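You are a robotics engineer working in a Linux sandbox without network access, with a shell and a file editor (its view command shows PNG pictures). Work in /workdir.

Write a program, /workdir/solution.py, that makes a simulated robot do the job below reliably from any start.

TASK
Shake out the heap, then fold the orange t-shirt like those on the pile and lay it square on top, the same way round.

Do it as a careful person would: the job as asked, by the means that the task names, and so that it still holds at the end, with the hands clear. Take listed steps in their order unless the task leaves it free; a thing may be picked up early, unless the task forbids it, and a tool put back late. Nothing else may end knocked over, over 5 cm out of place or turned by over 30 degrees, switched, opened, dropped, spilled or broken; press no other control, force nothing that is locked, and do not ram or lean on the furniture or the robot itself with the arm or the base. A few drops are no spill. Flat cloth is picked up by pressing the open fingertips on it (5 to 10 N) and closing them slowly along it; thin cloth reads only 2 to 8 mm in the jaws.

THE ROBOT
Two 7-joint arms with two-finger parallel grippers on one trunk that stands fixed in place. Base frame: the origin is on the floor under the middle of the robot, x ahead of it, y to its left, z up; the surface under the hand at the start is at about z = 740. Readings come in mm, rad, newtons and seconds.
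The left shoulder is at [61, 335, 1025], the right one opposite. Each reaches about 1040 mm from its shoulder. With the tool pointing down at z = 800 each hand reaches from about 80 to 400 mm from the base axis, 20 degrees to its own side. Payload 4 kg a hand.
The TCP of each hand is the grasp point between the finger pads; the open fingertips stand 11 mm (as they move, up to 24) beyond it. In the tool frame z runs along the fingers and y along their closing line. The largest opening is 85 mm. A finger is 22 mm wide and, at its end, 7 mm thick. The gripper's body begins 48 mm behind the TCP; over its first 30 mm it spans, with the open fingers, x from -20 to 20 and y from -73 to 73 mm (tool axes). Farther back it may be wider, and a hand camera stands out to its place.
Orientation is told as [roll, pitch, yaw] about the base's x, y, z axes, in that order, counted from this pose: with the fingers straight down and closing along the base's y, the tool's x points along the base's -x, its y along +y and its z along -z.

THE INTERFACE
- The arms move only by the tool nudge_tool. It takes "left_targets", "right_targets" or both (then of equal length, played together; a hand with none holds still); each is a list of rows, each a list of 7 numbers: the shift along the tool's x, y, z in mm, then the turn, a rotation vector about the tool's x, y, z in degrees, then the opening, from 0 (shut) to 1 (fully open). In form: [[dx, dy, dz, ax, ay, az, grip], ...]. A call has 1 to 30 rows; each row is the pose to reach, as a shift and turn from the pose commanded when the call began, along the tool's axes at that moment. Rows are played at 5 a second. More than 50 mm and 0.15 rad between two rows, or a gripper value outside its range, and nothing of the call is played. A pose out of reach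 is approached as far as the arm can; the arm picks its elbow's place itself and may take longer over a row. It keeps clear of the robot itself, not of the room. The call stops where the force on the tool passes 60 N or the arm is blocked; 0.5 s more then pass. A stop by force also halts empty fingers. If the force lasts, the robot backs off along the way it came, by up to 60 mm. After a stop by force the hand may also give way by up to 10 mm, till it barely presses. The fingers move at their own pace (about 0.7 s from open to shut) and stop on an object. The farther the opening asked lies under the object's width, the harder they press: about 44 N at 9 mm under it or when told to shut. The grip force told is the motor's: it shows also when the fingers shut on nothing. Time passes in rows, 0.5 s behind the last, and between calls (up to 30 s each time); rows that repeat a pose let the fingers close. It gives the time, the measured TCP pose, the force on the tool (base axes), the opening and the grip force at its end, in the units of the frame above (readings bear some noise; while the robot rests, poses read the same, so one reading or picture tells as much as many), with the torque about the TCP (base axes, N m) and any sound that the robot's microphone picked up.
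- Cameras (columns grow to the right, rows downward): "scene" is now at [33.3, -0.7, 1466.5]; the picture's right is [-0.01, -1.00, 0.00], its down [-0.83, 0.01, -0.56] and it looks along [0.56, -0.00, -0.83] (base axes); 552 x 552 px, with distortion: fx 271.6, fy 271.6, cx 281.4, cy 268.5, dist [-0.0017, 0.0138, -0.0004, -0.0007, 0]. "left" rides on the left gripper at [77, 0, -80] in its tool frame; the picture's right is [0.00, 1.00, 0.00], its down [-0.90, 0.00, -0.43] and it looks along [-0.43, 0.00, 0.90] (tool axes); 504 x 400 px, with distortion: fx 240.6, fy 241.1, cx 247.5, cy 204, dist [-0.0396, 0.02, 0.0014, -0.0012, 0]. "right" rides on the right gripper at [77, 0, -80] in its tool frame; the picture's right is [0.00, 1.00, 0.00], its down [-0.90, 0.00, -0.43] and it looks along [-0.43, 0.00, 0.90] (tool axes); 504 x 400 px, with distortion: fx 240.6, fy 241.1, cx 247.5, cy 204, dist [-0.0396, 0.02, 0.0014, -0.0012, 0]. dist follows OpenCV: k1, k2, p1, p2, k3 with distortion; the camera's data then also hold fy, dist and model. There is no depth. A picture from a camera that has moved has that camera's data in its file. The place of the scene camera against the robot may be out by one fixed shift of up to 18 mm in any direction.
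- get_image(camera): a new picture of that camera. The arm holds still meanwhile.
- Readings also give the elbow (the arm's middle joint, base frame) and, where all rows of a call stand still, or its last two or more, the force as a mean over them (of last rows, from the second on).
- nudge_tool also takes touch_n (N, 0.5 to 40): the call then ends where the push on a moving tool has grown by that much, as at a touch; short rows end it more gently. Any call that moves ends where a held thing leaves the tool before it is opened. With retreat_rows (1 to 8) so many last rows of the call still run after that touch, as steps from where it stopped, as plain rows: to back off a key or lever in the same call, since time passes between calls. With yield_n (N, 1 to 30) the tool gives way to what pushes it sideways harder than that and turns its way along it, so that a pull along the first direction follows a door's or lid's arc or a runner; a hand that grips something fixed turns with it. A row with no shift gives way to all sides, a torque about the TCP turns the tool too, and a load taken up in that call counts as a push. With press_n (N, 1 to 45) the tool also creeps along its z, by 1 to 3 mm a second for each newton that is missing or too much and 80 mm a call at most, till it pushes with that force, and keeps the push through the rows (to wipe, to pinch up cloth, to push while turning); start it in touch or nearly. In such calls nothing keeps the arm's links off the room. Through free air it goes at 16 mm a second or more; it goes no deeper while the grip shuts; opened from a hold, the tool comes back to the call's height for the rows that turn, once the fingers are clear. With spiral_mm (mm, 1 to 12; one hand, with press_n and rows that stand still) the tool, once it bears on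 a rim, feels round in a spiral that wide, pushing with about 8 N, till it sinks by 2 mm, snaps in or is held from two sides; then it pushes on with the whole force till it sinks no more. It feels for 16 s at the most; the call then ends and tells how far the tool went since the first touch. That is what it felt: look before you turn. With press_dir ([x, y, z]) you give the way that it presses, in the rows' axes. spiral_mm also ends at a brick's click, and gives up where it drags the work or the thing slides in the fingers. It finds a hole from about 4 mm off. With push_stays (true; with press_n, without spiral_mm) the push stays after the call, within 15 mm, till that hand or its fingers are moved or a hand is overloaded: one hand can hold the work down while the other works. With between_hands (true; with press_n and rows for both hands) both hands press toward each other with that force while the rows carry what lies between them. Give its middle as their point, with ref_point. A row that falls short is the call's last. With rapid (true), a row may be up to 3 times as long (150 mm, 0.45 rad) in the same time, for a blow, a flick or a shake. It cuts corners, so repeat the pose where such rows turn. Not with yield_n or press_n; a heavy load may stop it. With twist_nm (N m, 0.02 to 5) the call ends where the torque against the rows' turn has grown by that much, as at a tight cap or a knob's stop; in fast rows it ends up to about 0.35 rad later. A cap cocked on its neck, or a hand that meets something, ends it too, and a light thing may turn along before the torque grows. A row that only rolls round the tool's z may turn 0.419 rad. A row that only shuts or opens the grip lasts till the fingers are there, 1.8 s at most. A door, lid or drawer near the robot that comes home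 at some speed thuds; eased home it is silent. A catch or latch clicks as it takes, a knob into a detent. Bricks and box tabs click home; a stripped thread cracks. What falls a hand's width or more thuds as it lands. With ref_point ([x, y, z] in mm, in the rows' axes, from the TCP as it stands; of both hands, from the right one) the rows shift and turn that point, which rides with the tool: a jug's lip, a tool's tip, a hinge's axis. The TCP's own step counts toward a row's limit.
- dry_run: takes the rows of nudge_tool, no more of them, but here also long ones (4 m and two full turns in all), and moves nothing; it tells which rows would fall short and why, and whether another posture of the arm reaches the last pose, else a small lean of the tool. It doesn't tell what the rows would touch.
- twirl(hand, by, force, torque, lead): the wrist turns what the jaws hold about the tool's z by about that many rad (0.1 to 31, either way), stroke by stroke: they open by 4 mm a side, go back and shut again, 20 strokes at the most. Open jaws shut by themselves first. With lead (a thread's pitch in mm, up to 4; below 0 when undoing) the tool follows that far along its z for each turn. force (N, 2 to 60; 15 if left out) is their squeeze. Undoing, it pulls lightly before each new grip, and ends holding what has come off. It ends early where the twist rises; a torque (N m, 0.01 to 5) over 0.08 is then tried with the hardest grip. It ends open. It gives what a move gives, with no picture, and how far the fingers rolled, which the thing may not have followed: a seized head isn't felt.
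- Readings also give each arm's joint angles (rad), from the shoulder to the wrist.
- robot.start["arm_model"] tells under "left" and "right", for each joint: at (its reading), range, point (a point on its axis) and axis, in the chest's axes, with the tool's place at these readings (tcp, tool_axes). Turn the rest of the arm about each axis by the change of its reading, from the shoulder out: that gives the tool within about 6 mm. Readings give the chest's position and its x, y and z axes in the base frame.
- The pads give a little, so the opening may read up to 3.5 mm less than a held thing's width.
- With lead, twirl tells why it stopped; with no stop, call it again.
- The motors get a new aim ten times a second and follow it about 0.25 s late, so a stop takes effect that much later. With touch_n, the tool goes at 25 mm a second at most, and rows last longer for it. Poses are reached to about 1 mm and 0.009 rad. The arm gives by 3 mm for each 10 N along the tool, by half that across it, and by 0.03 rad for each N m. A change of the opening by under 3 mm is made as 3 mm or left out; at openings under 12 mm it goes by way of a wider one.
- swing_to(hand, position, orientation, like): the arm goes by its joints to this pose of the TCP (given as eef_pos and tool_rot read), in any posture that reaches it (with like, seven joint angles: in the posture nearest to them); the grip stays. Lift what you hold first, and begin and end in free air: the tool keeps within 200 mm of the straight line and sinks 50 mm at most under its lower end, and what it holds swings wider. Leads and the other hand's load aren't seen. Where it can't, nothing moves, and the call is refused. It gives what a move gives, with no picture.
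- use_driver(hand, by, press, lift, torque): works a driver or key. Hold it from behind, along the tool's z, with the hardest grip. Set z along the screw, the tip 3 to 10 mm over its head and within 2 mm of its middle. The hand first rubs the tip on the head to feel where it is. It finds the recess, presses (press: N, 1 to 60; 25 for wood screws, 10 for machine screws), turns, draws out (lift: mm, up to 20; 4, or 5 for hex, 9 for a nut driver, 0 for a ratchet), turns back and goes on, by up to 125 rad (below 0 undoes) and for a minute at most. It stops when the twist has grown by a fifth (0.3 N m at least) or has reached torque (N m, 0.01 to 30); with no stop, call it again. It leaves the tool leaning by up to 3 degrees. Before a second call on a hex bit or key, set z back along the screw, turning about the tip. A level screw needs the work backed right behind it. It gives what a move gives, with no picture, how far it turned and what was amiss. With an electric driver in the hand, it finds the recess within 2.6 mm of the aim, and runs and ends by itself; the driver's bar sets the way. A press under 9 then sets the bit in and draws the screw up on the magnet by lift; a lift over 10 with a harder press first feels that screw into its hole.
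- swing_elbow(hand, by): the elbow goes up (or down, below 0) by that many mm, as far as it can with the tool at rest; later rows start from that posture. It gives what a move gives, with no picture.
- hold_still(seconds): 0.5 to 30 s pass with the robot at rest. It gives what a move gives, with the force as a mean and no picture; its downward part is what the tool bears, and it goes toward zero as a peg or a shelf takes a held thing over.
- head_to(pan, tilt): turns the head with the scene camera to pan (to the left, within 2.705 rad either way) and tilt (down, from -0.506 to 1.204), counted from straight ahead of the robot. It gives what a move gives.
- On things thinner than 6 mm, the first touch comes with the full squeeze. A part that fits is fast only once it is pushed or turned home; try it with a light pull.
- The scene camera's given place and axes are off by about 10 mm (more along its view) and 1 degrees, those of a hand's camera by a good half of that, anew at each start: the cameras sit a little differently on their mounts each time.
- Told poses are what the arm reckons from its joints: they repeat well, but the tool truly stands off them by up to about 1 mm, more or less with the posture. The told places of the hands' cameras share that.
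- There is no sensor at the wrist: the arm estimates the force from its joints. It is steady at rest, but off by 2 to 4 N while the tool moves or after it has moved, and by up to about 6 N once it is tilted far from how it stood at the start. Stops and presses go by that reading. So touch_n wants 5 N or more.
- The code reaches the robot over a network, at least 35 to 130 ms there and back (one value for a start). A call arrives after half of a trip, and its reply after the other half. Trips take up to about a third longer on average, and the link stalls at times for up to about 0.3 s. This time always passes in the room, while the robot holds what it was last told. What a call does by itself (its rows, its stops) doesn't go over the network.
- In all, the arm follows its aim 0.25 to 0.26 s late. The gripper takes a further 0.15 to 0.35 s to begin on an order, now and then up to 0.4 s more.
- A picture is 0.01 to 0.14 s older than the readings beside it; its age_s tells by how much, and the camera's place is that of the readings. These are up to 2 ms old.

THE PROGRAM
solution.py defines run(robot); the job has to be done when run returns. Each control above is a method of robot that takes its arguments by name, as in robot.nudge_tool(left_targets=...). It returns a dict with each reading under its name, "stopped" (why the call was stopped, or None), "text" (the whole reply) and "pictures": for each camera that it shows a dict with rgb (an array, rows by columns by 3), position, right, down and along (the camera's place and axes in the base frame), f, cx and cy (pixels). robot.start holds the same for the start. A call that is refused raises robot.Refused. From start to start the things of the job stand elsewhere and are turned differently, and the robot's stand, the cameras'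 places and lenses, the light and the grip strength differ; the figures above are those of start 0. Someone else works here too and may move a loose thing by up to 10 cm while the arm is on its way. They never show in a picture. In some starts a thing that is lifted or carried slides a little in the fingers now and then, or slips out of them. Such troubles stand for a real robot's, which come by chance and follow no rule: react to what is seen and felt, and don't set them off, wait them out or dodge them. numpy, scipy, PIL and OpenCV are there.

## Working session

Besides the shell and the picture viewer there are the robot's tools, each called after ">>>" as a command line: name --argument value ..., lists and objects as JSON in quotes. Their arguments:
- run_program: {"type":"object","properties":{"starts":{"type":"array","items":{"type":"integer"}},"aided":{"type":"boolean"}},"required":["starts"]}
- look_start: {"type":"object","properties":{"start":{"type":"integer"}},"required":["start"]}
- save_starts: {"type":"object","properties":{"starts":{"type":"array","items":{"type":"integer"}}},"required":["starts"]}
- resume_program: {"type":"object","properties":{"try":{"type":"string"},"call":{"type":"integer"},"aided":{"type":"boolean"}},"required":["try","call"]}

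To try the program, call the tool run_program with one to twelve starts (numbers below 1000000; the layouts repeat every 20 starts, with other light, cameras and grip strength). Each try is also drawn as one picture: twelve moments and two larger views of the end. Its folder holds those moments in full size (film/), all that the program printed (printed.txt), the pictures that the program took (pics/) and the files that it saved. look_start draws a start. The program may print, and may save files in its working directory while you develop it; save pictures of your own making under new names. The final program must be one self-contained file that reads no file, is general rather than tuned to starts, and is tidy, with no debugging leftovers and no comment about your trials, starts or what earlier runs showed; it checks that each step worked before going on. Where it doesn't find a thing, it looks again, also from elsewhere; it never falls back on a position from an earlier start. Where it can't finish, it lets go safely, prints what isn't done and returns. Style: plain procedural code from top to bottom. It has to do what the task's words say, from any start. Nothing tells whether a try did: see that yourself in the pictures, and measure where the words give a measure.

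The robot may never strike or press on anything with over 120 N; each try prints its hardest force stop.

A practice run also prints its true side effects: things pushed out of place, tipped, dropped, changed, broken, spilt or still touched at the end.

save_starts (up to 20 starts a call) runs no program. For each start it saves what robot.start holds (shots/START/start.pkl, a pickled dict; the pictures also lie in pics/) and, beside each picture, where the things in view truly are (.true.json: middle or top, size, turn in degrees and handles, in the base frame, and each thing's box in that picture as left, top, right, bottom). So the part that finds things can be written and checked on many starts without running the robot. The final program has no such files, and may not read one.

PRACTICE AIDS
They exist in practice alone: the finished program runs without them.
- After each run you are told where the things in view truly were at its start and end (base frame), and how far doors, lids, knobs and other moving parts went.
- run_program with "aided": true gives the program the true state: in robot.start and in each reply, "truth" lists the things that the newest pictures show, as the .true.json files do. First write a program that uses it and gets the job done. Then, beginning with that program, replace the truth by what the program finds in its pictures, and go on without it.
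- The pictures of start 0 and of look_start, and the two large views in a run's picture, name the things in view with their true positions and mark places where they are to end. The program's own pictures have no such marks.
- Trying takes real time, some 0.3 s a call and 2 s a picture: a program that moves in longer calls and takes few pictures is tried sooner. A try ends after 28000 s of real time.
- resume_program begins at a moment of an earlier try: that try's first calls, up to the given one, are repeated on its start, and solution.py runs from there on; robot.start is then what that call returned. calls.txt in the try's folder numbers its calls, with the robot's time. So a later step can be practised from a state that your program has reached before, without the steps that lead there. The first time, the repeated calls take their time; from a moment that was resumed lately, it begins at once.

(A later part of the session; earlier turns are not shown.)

View /workdir/w/t.png

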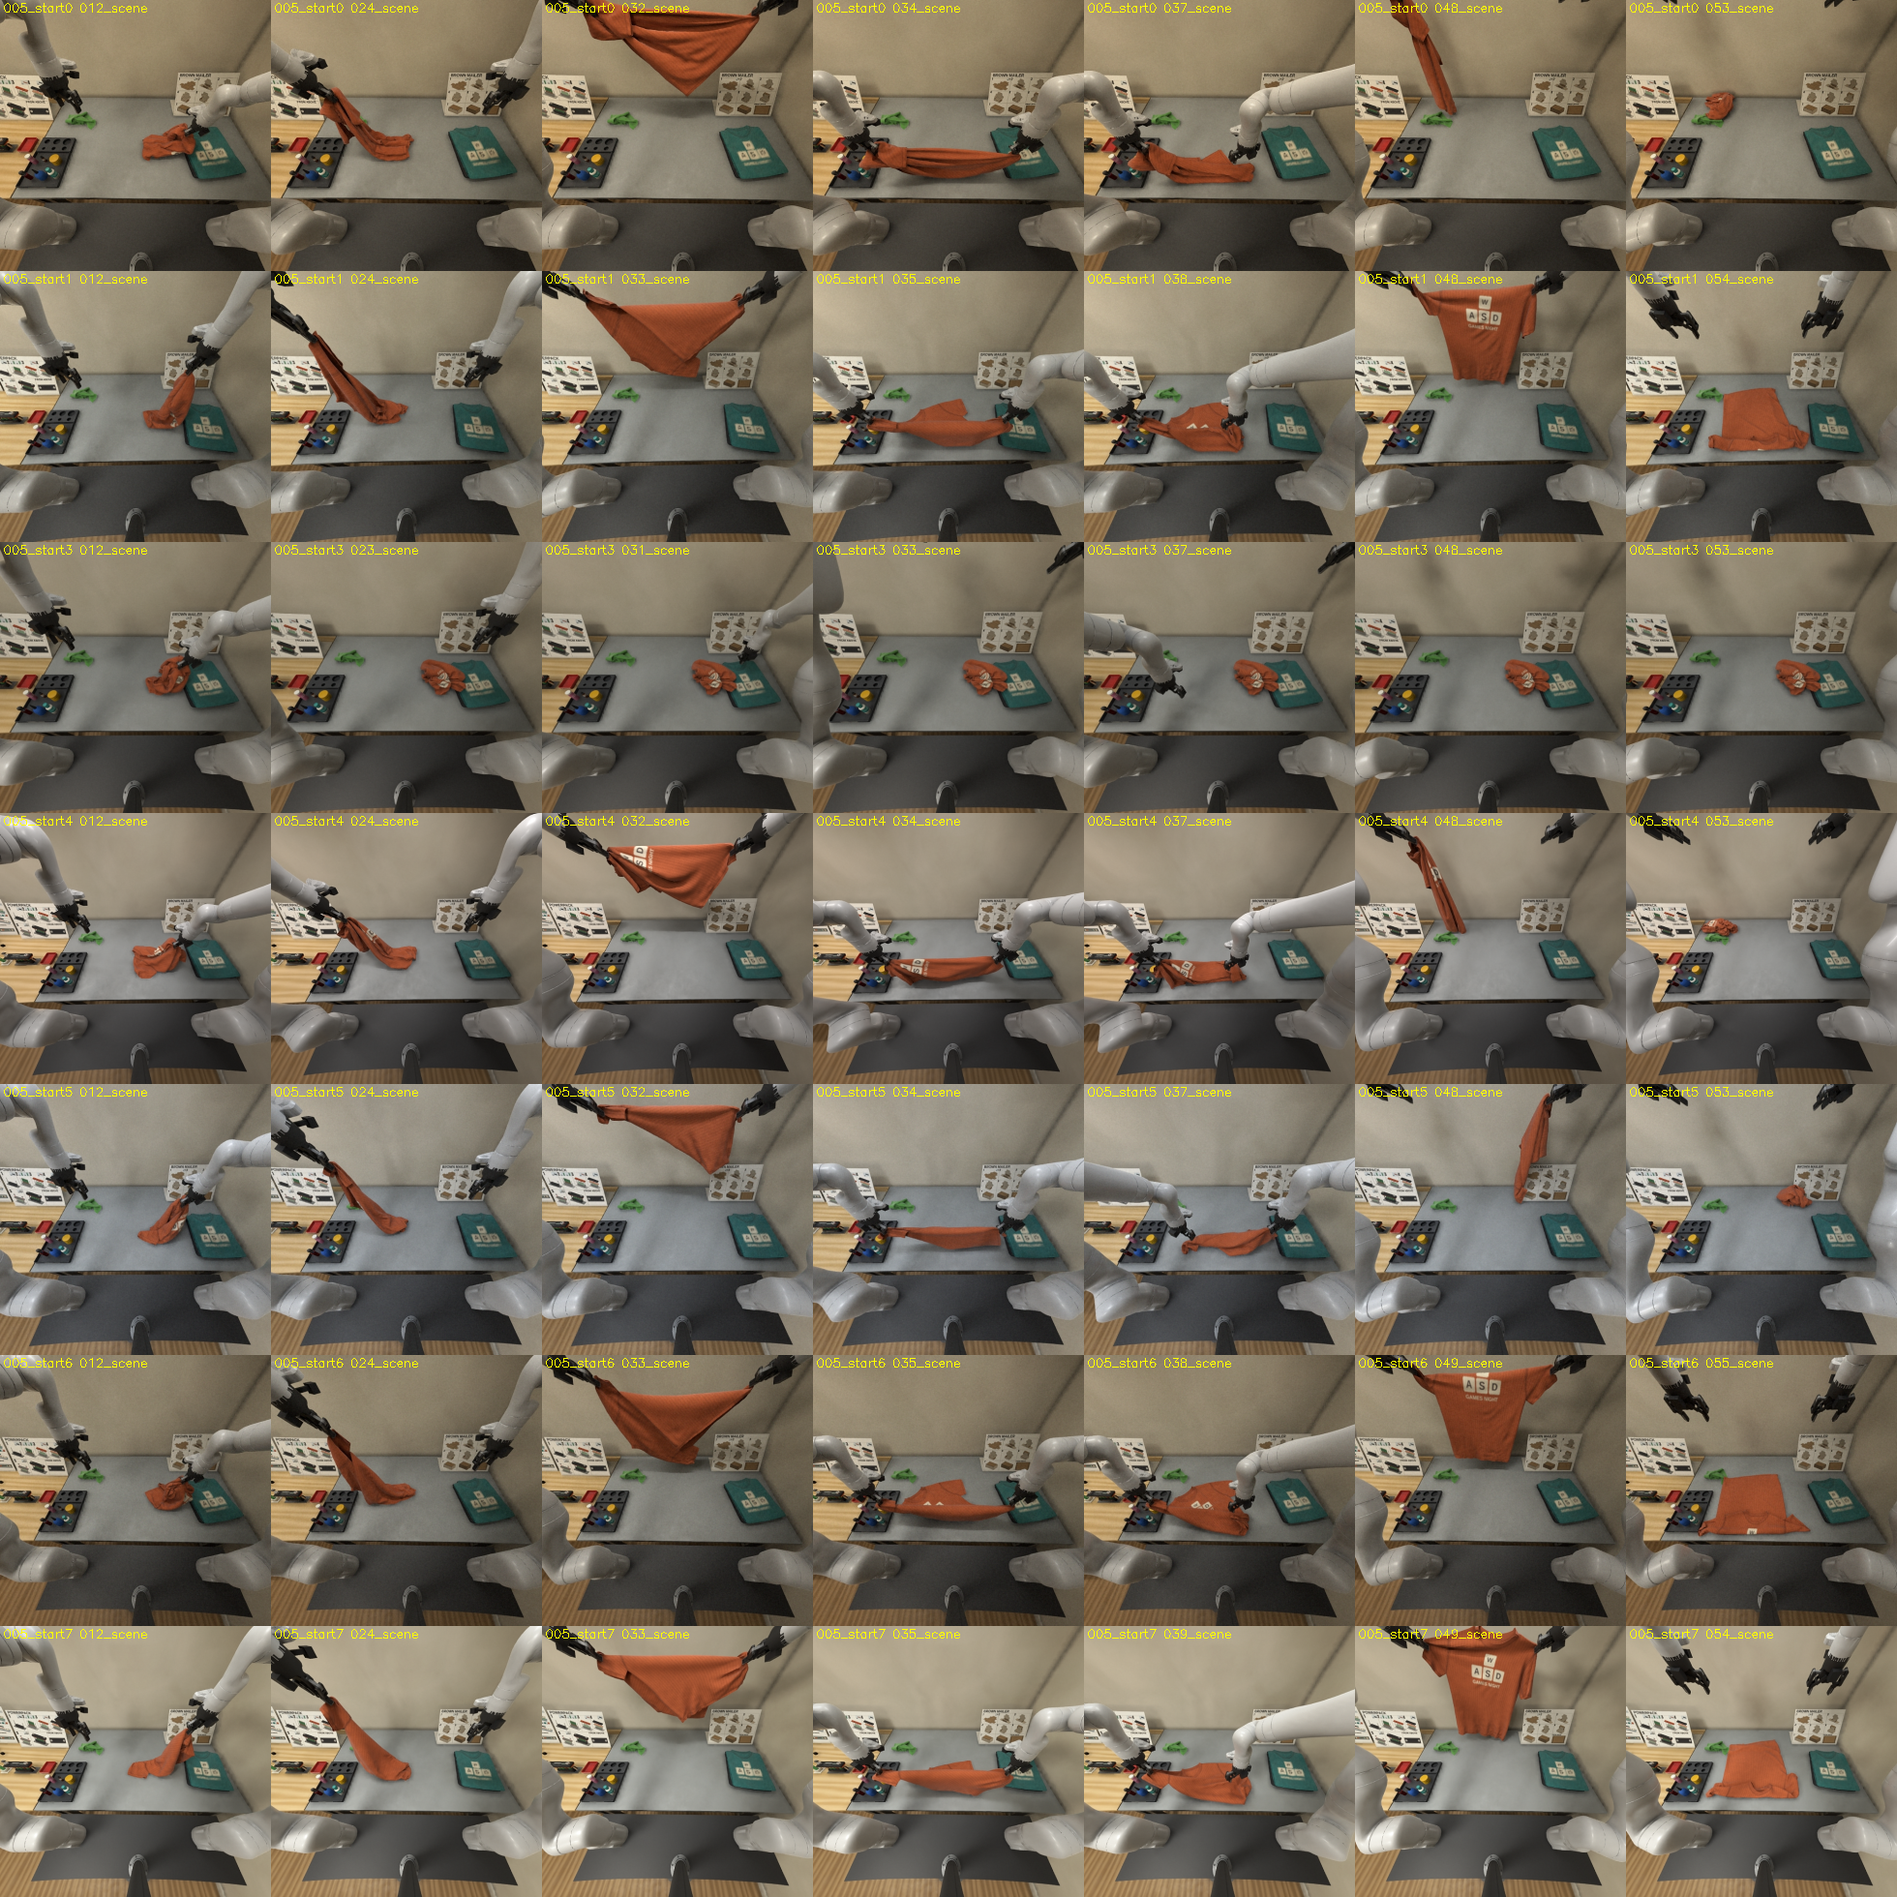

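View /workdir/w/t2.png

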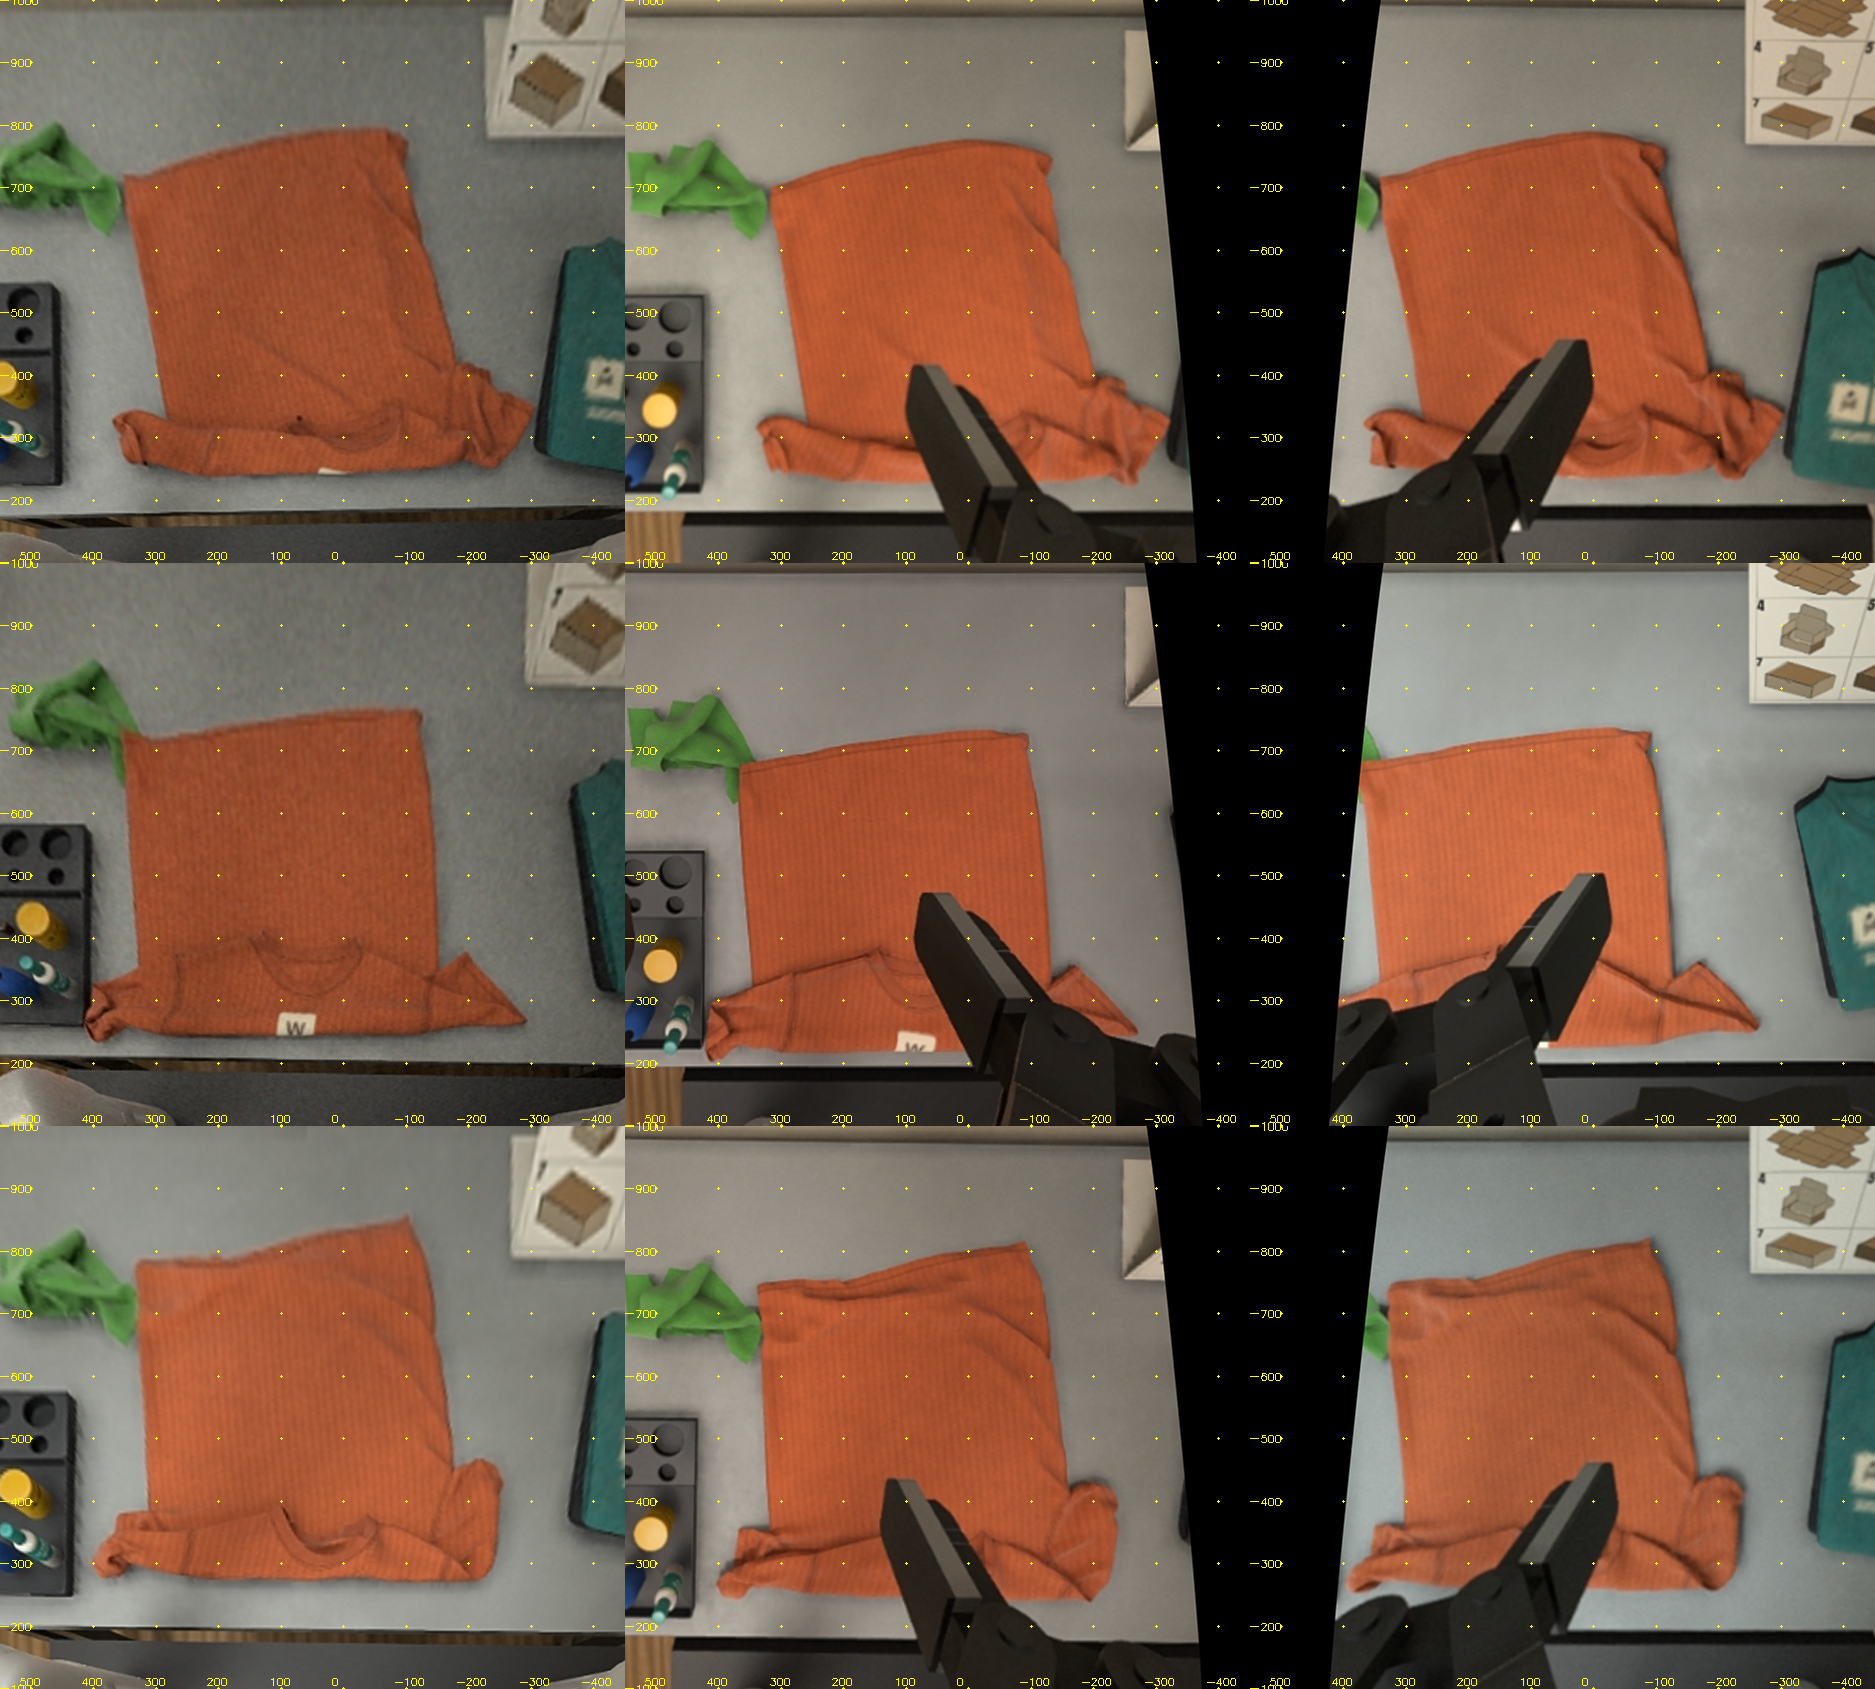

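```bash
cd /workdir; sed -n 1,200p runs/005_start2/printed.txt | sed -E 's/F\[[^]]*\] o[0-9.]+ g[0-9]+//g' | grep -v truth | grep -v GOAL | cut -c1-330 | head -42; for s in 1 3 6; do grep -A3 pinch runs/005_start$s/printed.txt | grep -v '^      J' | grep -v shot | cut -c1-260 | grep -v '^--'; done;  sed -n 1,60p runs/005_start1/calls.txt | tr '\n' ';'
```

```text
    posture [0.2, 0.2, 0.0, 1.46, -0.0, 1.48, 0.24] 0.0 [ 144.3  318.5 1437. ]
#1 [7.6|7] swing  | l [ 450  250 1100    0    0  155]  | r [ 466 -280 1049    0    0  360] 
      J [0.227, 0.202, 0.037, 1.454, -0.007, 1.487, 0.25] [-0.688, 0.564, -1.34, 1.536, 0.553, 1.48, 2.475] E [143.9, 315.9, 1437.1] [223.0, -476.9, 1384.0]
    posture [0.2, 0.2, 0.0, 1.46, -0.0, 1.48, 0.24] 0.0 [ 144.4 -318.4 1437.1]
#2 [14.8|14] swing  | l [ 450  250 1100    0    0  155]  | r [ 450 -250 1100    0    0  205] 
      J [0.229, 0.202, 0.037, 1.454, -0.007, 1.487, 0.25] [0.166, 0.206, -0.042, 1.45, 0.01, 1.487, 0.232] E [143.9, 315.9, 1437.1] [146.0, -321.0, 1437.1]
#3 [17.1|16] nudge  | l [ 450  250 1000    0    0   90]  | r [ 450 -250 1000    0    0  270] 
      J [0.094, 0.269, -0.134, 1.703, 0.038, 1.175, 1.332] [0.037, 0.276, -0.211, 1.698, 0.063, 1.18, 1.307] E [171.0, 325.1, 1431.1] [172.8, -331.1, 1430.0]
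#4 [18.9|18] nudge  | l [ 450  250 1001    0    0  180]  | r [ 450 -250 1000    0    0  180] 
      J [0.953, 0.363, 1.03, 1.733, -0.326, 1.23, 0.155] [0.948, 0.361, 1.028, 1.735, -0.332, 1.232, 0.159] E [156.1, 209.0, 1415.8] [156.1, -210.2, 1416.9]
#5 [20.9|21] nudge  | l [ 750  330 1400   54  -25  155]  | r [ 749 -330 1400   54   25  205] 
      J [0.051, 0.494, 0.803, 0.623, -1.169, 1.374, 0.749] [0.045, 0.497, 0.81, 0.616, -1.183, 1.384, 0.75] E [263.1, 327.0, 1393.1] [265.0, -328.0, 1391.9]
#6 [24.4|25] nudge  | l [261 199 900   0   0 155]  | r [ 260 -199  900    0    0  205] 
      J [0.932, 0.065, 0.377, 2.354, -0.028, 0.724, -0.099] [0.956, 0.066, 0.408, 2.353, -0.037, 0.728, -0.086] E [82.1, 310.1, 1445.0] [81.8, -307.9, 1443.7]
#7 [26.9|27] nudge  | l [260 200 900   0   0  90]  | r [ 260 -200  900    0    0  270] 
      J [0.211, 0.086, -0.386, 2.335, 0.052, 0.724, 0.93] [0.232, 0.086, -0.361, 2.334, 0.049, 0.73, 0.944] E [94.0, 329.0, 1444.0] [94.0, -328.0, 1444.0]
#8 [29.3|31] nudge  | l [ 480   50 1549   63  -30  155]  | r [ 450 -301 1000    0    0  205] 
      J [-0.016, -0.01, -0.757, 0.843, 0.312, 1.124, -0.257] [0.038, 0.248, -0.044, 1.73, 0.012, 1.168, 0.346] E [51.0, 337.0, 1445.0] [162.8, -331.0, 1433.1]
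#9 [32.2|34] nudge  | l [ 480  350 1200   18   -8  155]  | r [ 450 -100 1000    0    0  205] 
      J [-0.271, 0.049, -0.073, 1.377, -0.202, 1.435, 0.637] [0.426, 0.389, -0.152, 1.527, 0.063, 1.229, -0.155] E [77.9, 341.2, 1444.9] [206.8, -269.1, 1414.0]
#10 [34.7|37] nudge  | l [ 480  301 1100    0    0  155]  | r [ 481  -50 1548   64   29  205] 
      J [-0.051, 0.265, -0.159, 1.381, 0.04, 1.497, 0.332] [0.494, -0.026, -0.269, 0.871, 0.344, 1.115, -0.278] E [168.8, 341.1, 1431.0] [51.9, -341.1, 1445.0]
#11 [36.6|39] nudge  | l [ 480  301 1100    0    0  155]  | r [ 451 -200  998    0    0  205] 
      J [-0.051, 0.264, -0.159, 1.381, 0.04, 1.497, 0.332] [0.293, 0.295, -0.035, 1.669, 0.012, 1.182, 0.105] E [167.9, 341.1, 1431.1] [177.9, -300.2, 1426.9]
#12 [39.1|42] nudge  | l [779 300 900  30   0 180]  | r [260   0 901   0   0 180] 
      J [0.047, 0.773, -0.007, 1.325, 0.061, 0.522, -0.089] [0.972, 0.367, -0.068, 1.927, 0.037, 0.846, -1.063] E [353.9, 322.1, 1325.9] [149.1, -209.0, 1418.1]
#13 [41.0|45] nudge  | l [780 300 900  30   0 180]  | r [260 280 900   0  20 180] 
      J [0.047, 0.775, -0.007, 1.319, 0.061, 0.525, -0.089] [1.121, 0.702, -0.126, 1.393, -0.061, 0.724, -1.161] E [354.0, 321.9, 1324.9] [183.1, -88.1, 1346.9]
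#14 shot scene
#15 [43.8|49] nudge  | l [781   1 951  30   0 180]  | r [260 -49 950   0   0 180] 
      J [0.588, 0.956, 0.194, 0.771, 0.108, 0.963, -0.552] [0.888, 0.208, -0.072, 1.963, 0.019, 0.972, -0.969] E [350.0, 142.8, 1265.9] [119.2, -267.1, 1437.1]
#16 [46.1|51] nudge  | l [500 200 950   0   0 180]  | r [ 499 -199  950    0    0  180] 
      J [0.323, 0.442, 0.058, 1.611, -0.028, 1.089, -0.262] [0.346, 0.44, 0.086, 1.611, -0.04, 1.093, -0.25] E [233.1, 278.1, 1405.0] [230.9, -273.9, 1405.1]
#17 [48.6|54] nudge  | l [ 322 -379 1151   16  -42  110]  | r [ 342 -579 1149   15  -13  140] 
      J [1.077, 0.574, -0.272, 1.051, 0.243, 0.75, -0.134] [-0.082, -0.141, 0.552, 1.698, 0.099, 1.22, -0.072] E [173.2, 133.0, 1378.9] [3.9, -331.9, 1442.2]
#18 [52.0|59] nudge  | l [ 650 -410  830   41  -54  128]  | r [ 650 -611  831   19   -7  160] 
      J [0.934, 1.311, 0.119, 0.899, 0.204, -0.258, -0.302] [-0.279, 0.813, 0.326, 1.449, -0.494, 0.607, 0.48] E [306.2, 6.0, 1131.9] [354.0, -420.2, 1312.1]
#19 shot scene
#20 [55.4|64] nudge  | l [ 500  199 1000    0    0  180]  | r [ 501 -300 1000    0    0  180] 
      J [0.115, 0.41, -0.251, 1.504, 0.103, 1.237, -0.375] [0.354, 0.367, 0.412, 1.583, -0.155, 1.223, 0.086] E [225.9, 317.1, 1411.2] [205.9, -282.1, 1417.0]
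#21 [58.0|67] elbow  | l [ 500  200 1000    0    0  180]  | r [ 501 -300 1000    0    0  180] 
      J [-0.391, 0.695, -1.23, 1.485, 0.656, 1.421, -0.859] [0.354, 0.367, 0.412, 1.583, -0.155, 1.223, 0.086] E [301.1, 439.9, 1352.1] [205.1, -283.0, 1416.9]
#12 [35.2|233] pinch  | l [491 -70 767   0   0 180] F[1.6, -1.3, 7.2] o3.2 g26 | r [ 480 -260 1148   14    6  205] F[1.2, 0.1, -0.9] o5.5 g23
   truth [[551.0, -259.0, 871.0], [477.0, -220.0, 987.0], [542.0, -269.0, 1023.0], [494.0, -70.0, 752.0]] neck [465.0, -141.0, 760.0] open 0.12
#22 [57.0|463] pinch  | l [ 482  340 1291   23  -11  155] F[1.6, 0.2, 0.3] o3.2 g25 | r [560  47 768   0   0 180] F[1.5, 2.2, 6.8] o8.7 g6
   truth [[561.0, 139.0, 778.0], [549.0, 14.0, 746.0], [438.0, 59.0, 745.0], [491.0, 335.0, 1279.0]] neck [467.0, 350.0, 917.0] open 0.16
#34 [78.5|671] pinch  | l [332 399 960   0   0 155] F[0.5, -0.4, -1.4] o3.2 g26 | r [592  62 766   0   0 270] F[-1.5, 0.5, 7.6] o3.2 g35
   truth [[341.0, -28.0, 741.0], [360.0, -113.0, 769.0], [638.0, -68.0, 742.0], [336.0, 397.0, 945.0]] neck [531.0, 282.0, 742.0] open 0.47
#12 [39.2|450] pinch  | l [534 -89 765   0  -1 180] F[0.1, -0.9, 9.0] o0.0 g0 | r [ 480 -260  924   14    6  205] F[1.9, 0.4, -0.4] o12.8 g40
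   truth [[581.0, -169.0, 742.0], [530.0, -264.0, 770.0], [523.0, -172.0, 761.0], [451.0, -94.0, 741.0]] neck [459.0, -204.0, 755.0] open 0.12
#22 [56.9|576] pinch  | l [ 481   -1 1558   56  -26  155] F[1.8, 0.7, -4.3] o0.0 g0 | r [ 592 -388  798    0    0  180] F[-0.4, 1.2, 8.9] o0.0 g25
   truth [[564.0, -229.0, 742.0], [525.0, -251.0, 741.0], [533.0, -151.0, 741.0], [432.0, -323.0, 778.0]] neck [481.0, -199.0, 743.0] open 0.15
#34 [78.9|618] pinch  | l [649 -91 815   0   0 104] F[-0.2, 0.0, 0.3] o0.0 g34 | r [ 707 -439 1291   33   15  203] F[-0.1, 0.8, 0.9] o0.0 g3
   truth [[564.0, -229.0, 742.0], [525.0, -251.0, 741.0], [533.0, -151.0, 741.0], [432.0, -322.0, 779.0]] neck [481.0, -199.0, 743.0] open 0.15
#12 [38.7|321] pinch  | l [542 -88 766   0   0 180] F[1.6, -1.1, 4.9] o3.6 g40 | r [ 480 -260  946   14    6  205] F[1.0, 0.1, 0.1] o7.6 g22
   truth [[597.0, -110.0, 756.0], [526.0, -189.0, 757.0], [466.0, -149.0, 761.0], [521.0, -49.0, 741.0]] neck [446.0, -173.0, 797.0] open 0.15
#22 [56.9|518] pinch  | l [ 480  340 1246   22  -11  155] F[-1.3, -0.8, 0.2] o3.6 g40 | r [569 -20 766   0   0 180] F[0.6, 1.1, 5.3] o2.0 g40
   truth [[436.0, 329.0, 746.0], [544.0, -27.0, 747.0], [466.0, 90.0, 745.0], [495.0, 353.0, 1185.0]] neck [451.0, 328.0, 867.0] open 0.16
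#34 [81.8|731] pinch  | l [330 401 957   0   0 155] F[2.1, -1.1, -2.5] o3.6 g40 | r [657  -8 766   0   0 270] F[-1.9, 0.3, 4.4] o2.8 g40
   truth [[409.0, 26.0, 743.0], [312.0, -44.0, 790.0], [668.0, -27.0, 742.0], [336.0, 427.0, 906.0]] neck [531.0, 317.0, 742.0] open 0.51
1 6.9 s swing_to;2 15.4 s swing_to;3 16.6 s head_to;4 18.2 s nudge_tool;5 22.4 s nudge_tool;6 25.2 s nudge_tool;7 25.3 s get_image;8 27.6 s nudge_tool;9 27.7 s get_image;10 29.5 s nudge_tool;11 30.6 s nudge_tool;12 35.2 s nudge_tool;13 35.2 s get_image;14 36.9 s nudge_tool;15 38.7 s nudge_tool;16 40.4 s nudge_tool;17 40.5 s get_image;18 43.6 s nudge_tool;19 43.6 s get_image;20 46.2 s nudge_tool;21 47.9 s nudge_tool;22 57.0 s nudge_tool;23 57.1 s get_image;24 59.2 s nudge_tool;25 62.3 s nudge_tool;26 62.3 s get_image;27 65.1 s nudge_tool;28 65.2 s get_image;29 67.5 s nudge_tool;30 70.0 s nudge_tool;31 70.1 s get_image;32 72.0 s nudge_tool;33 72.9 s nudge_tool;34 78.5 s nudge_tool;35 78.5 s get_image;36 81.0 s nudge_tool;37 83.8 s nudge_tool;38 88.5 s nudge_tool;39 88.5 s get_image;40 94.7 s nudge_tool;41 97.2 s nudge_tool;42 100.1 s nudge_tool;43 100.1 s get_image;44 100.2 s get_image;45 100.2 s get_image;
```

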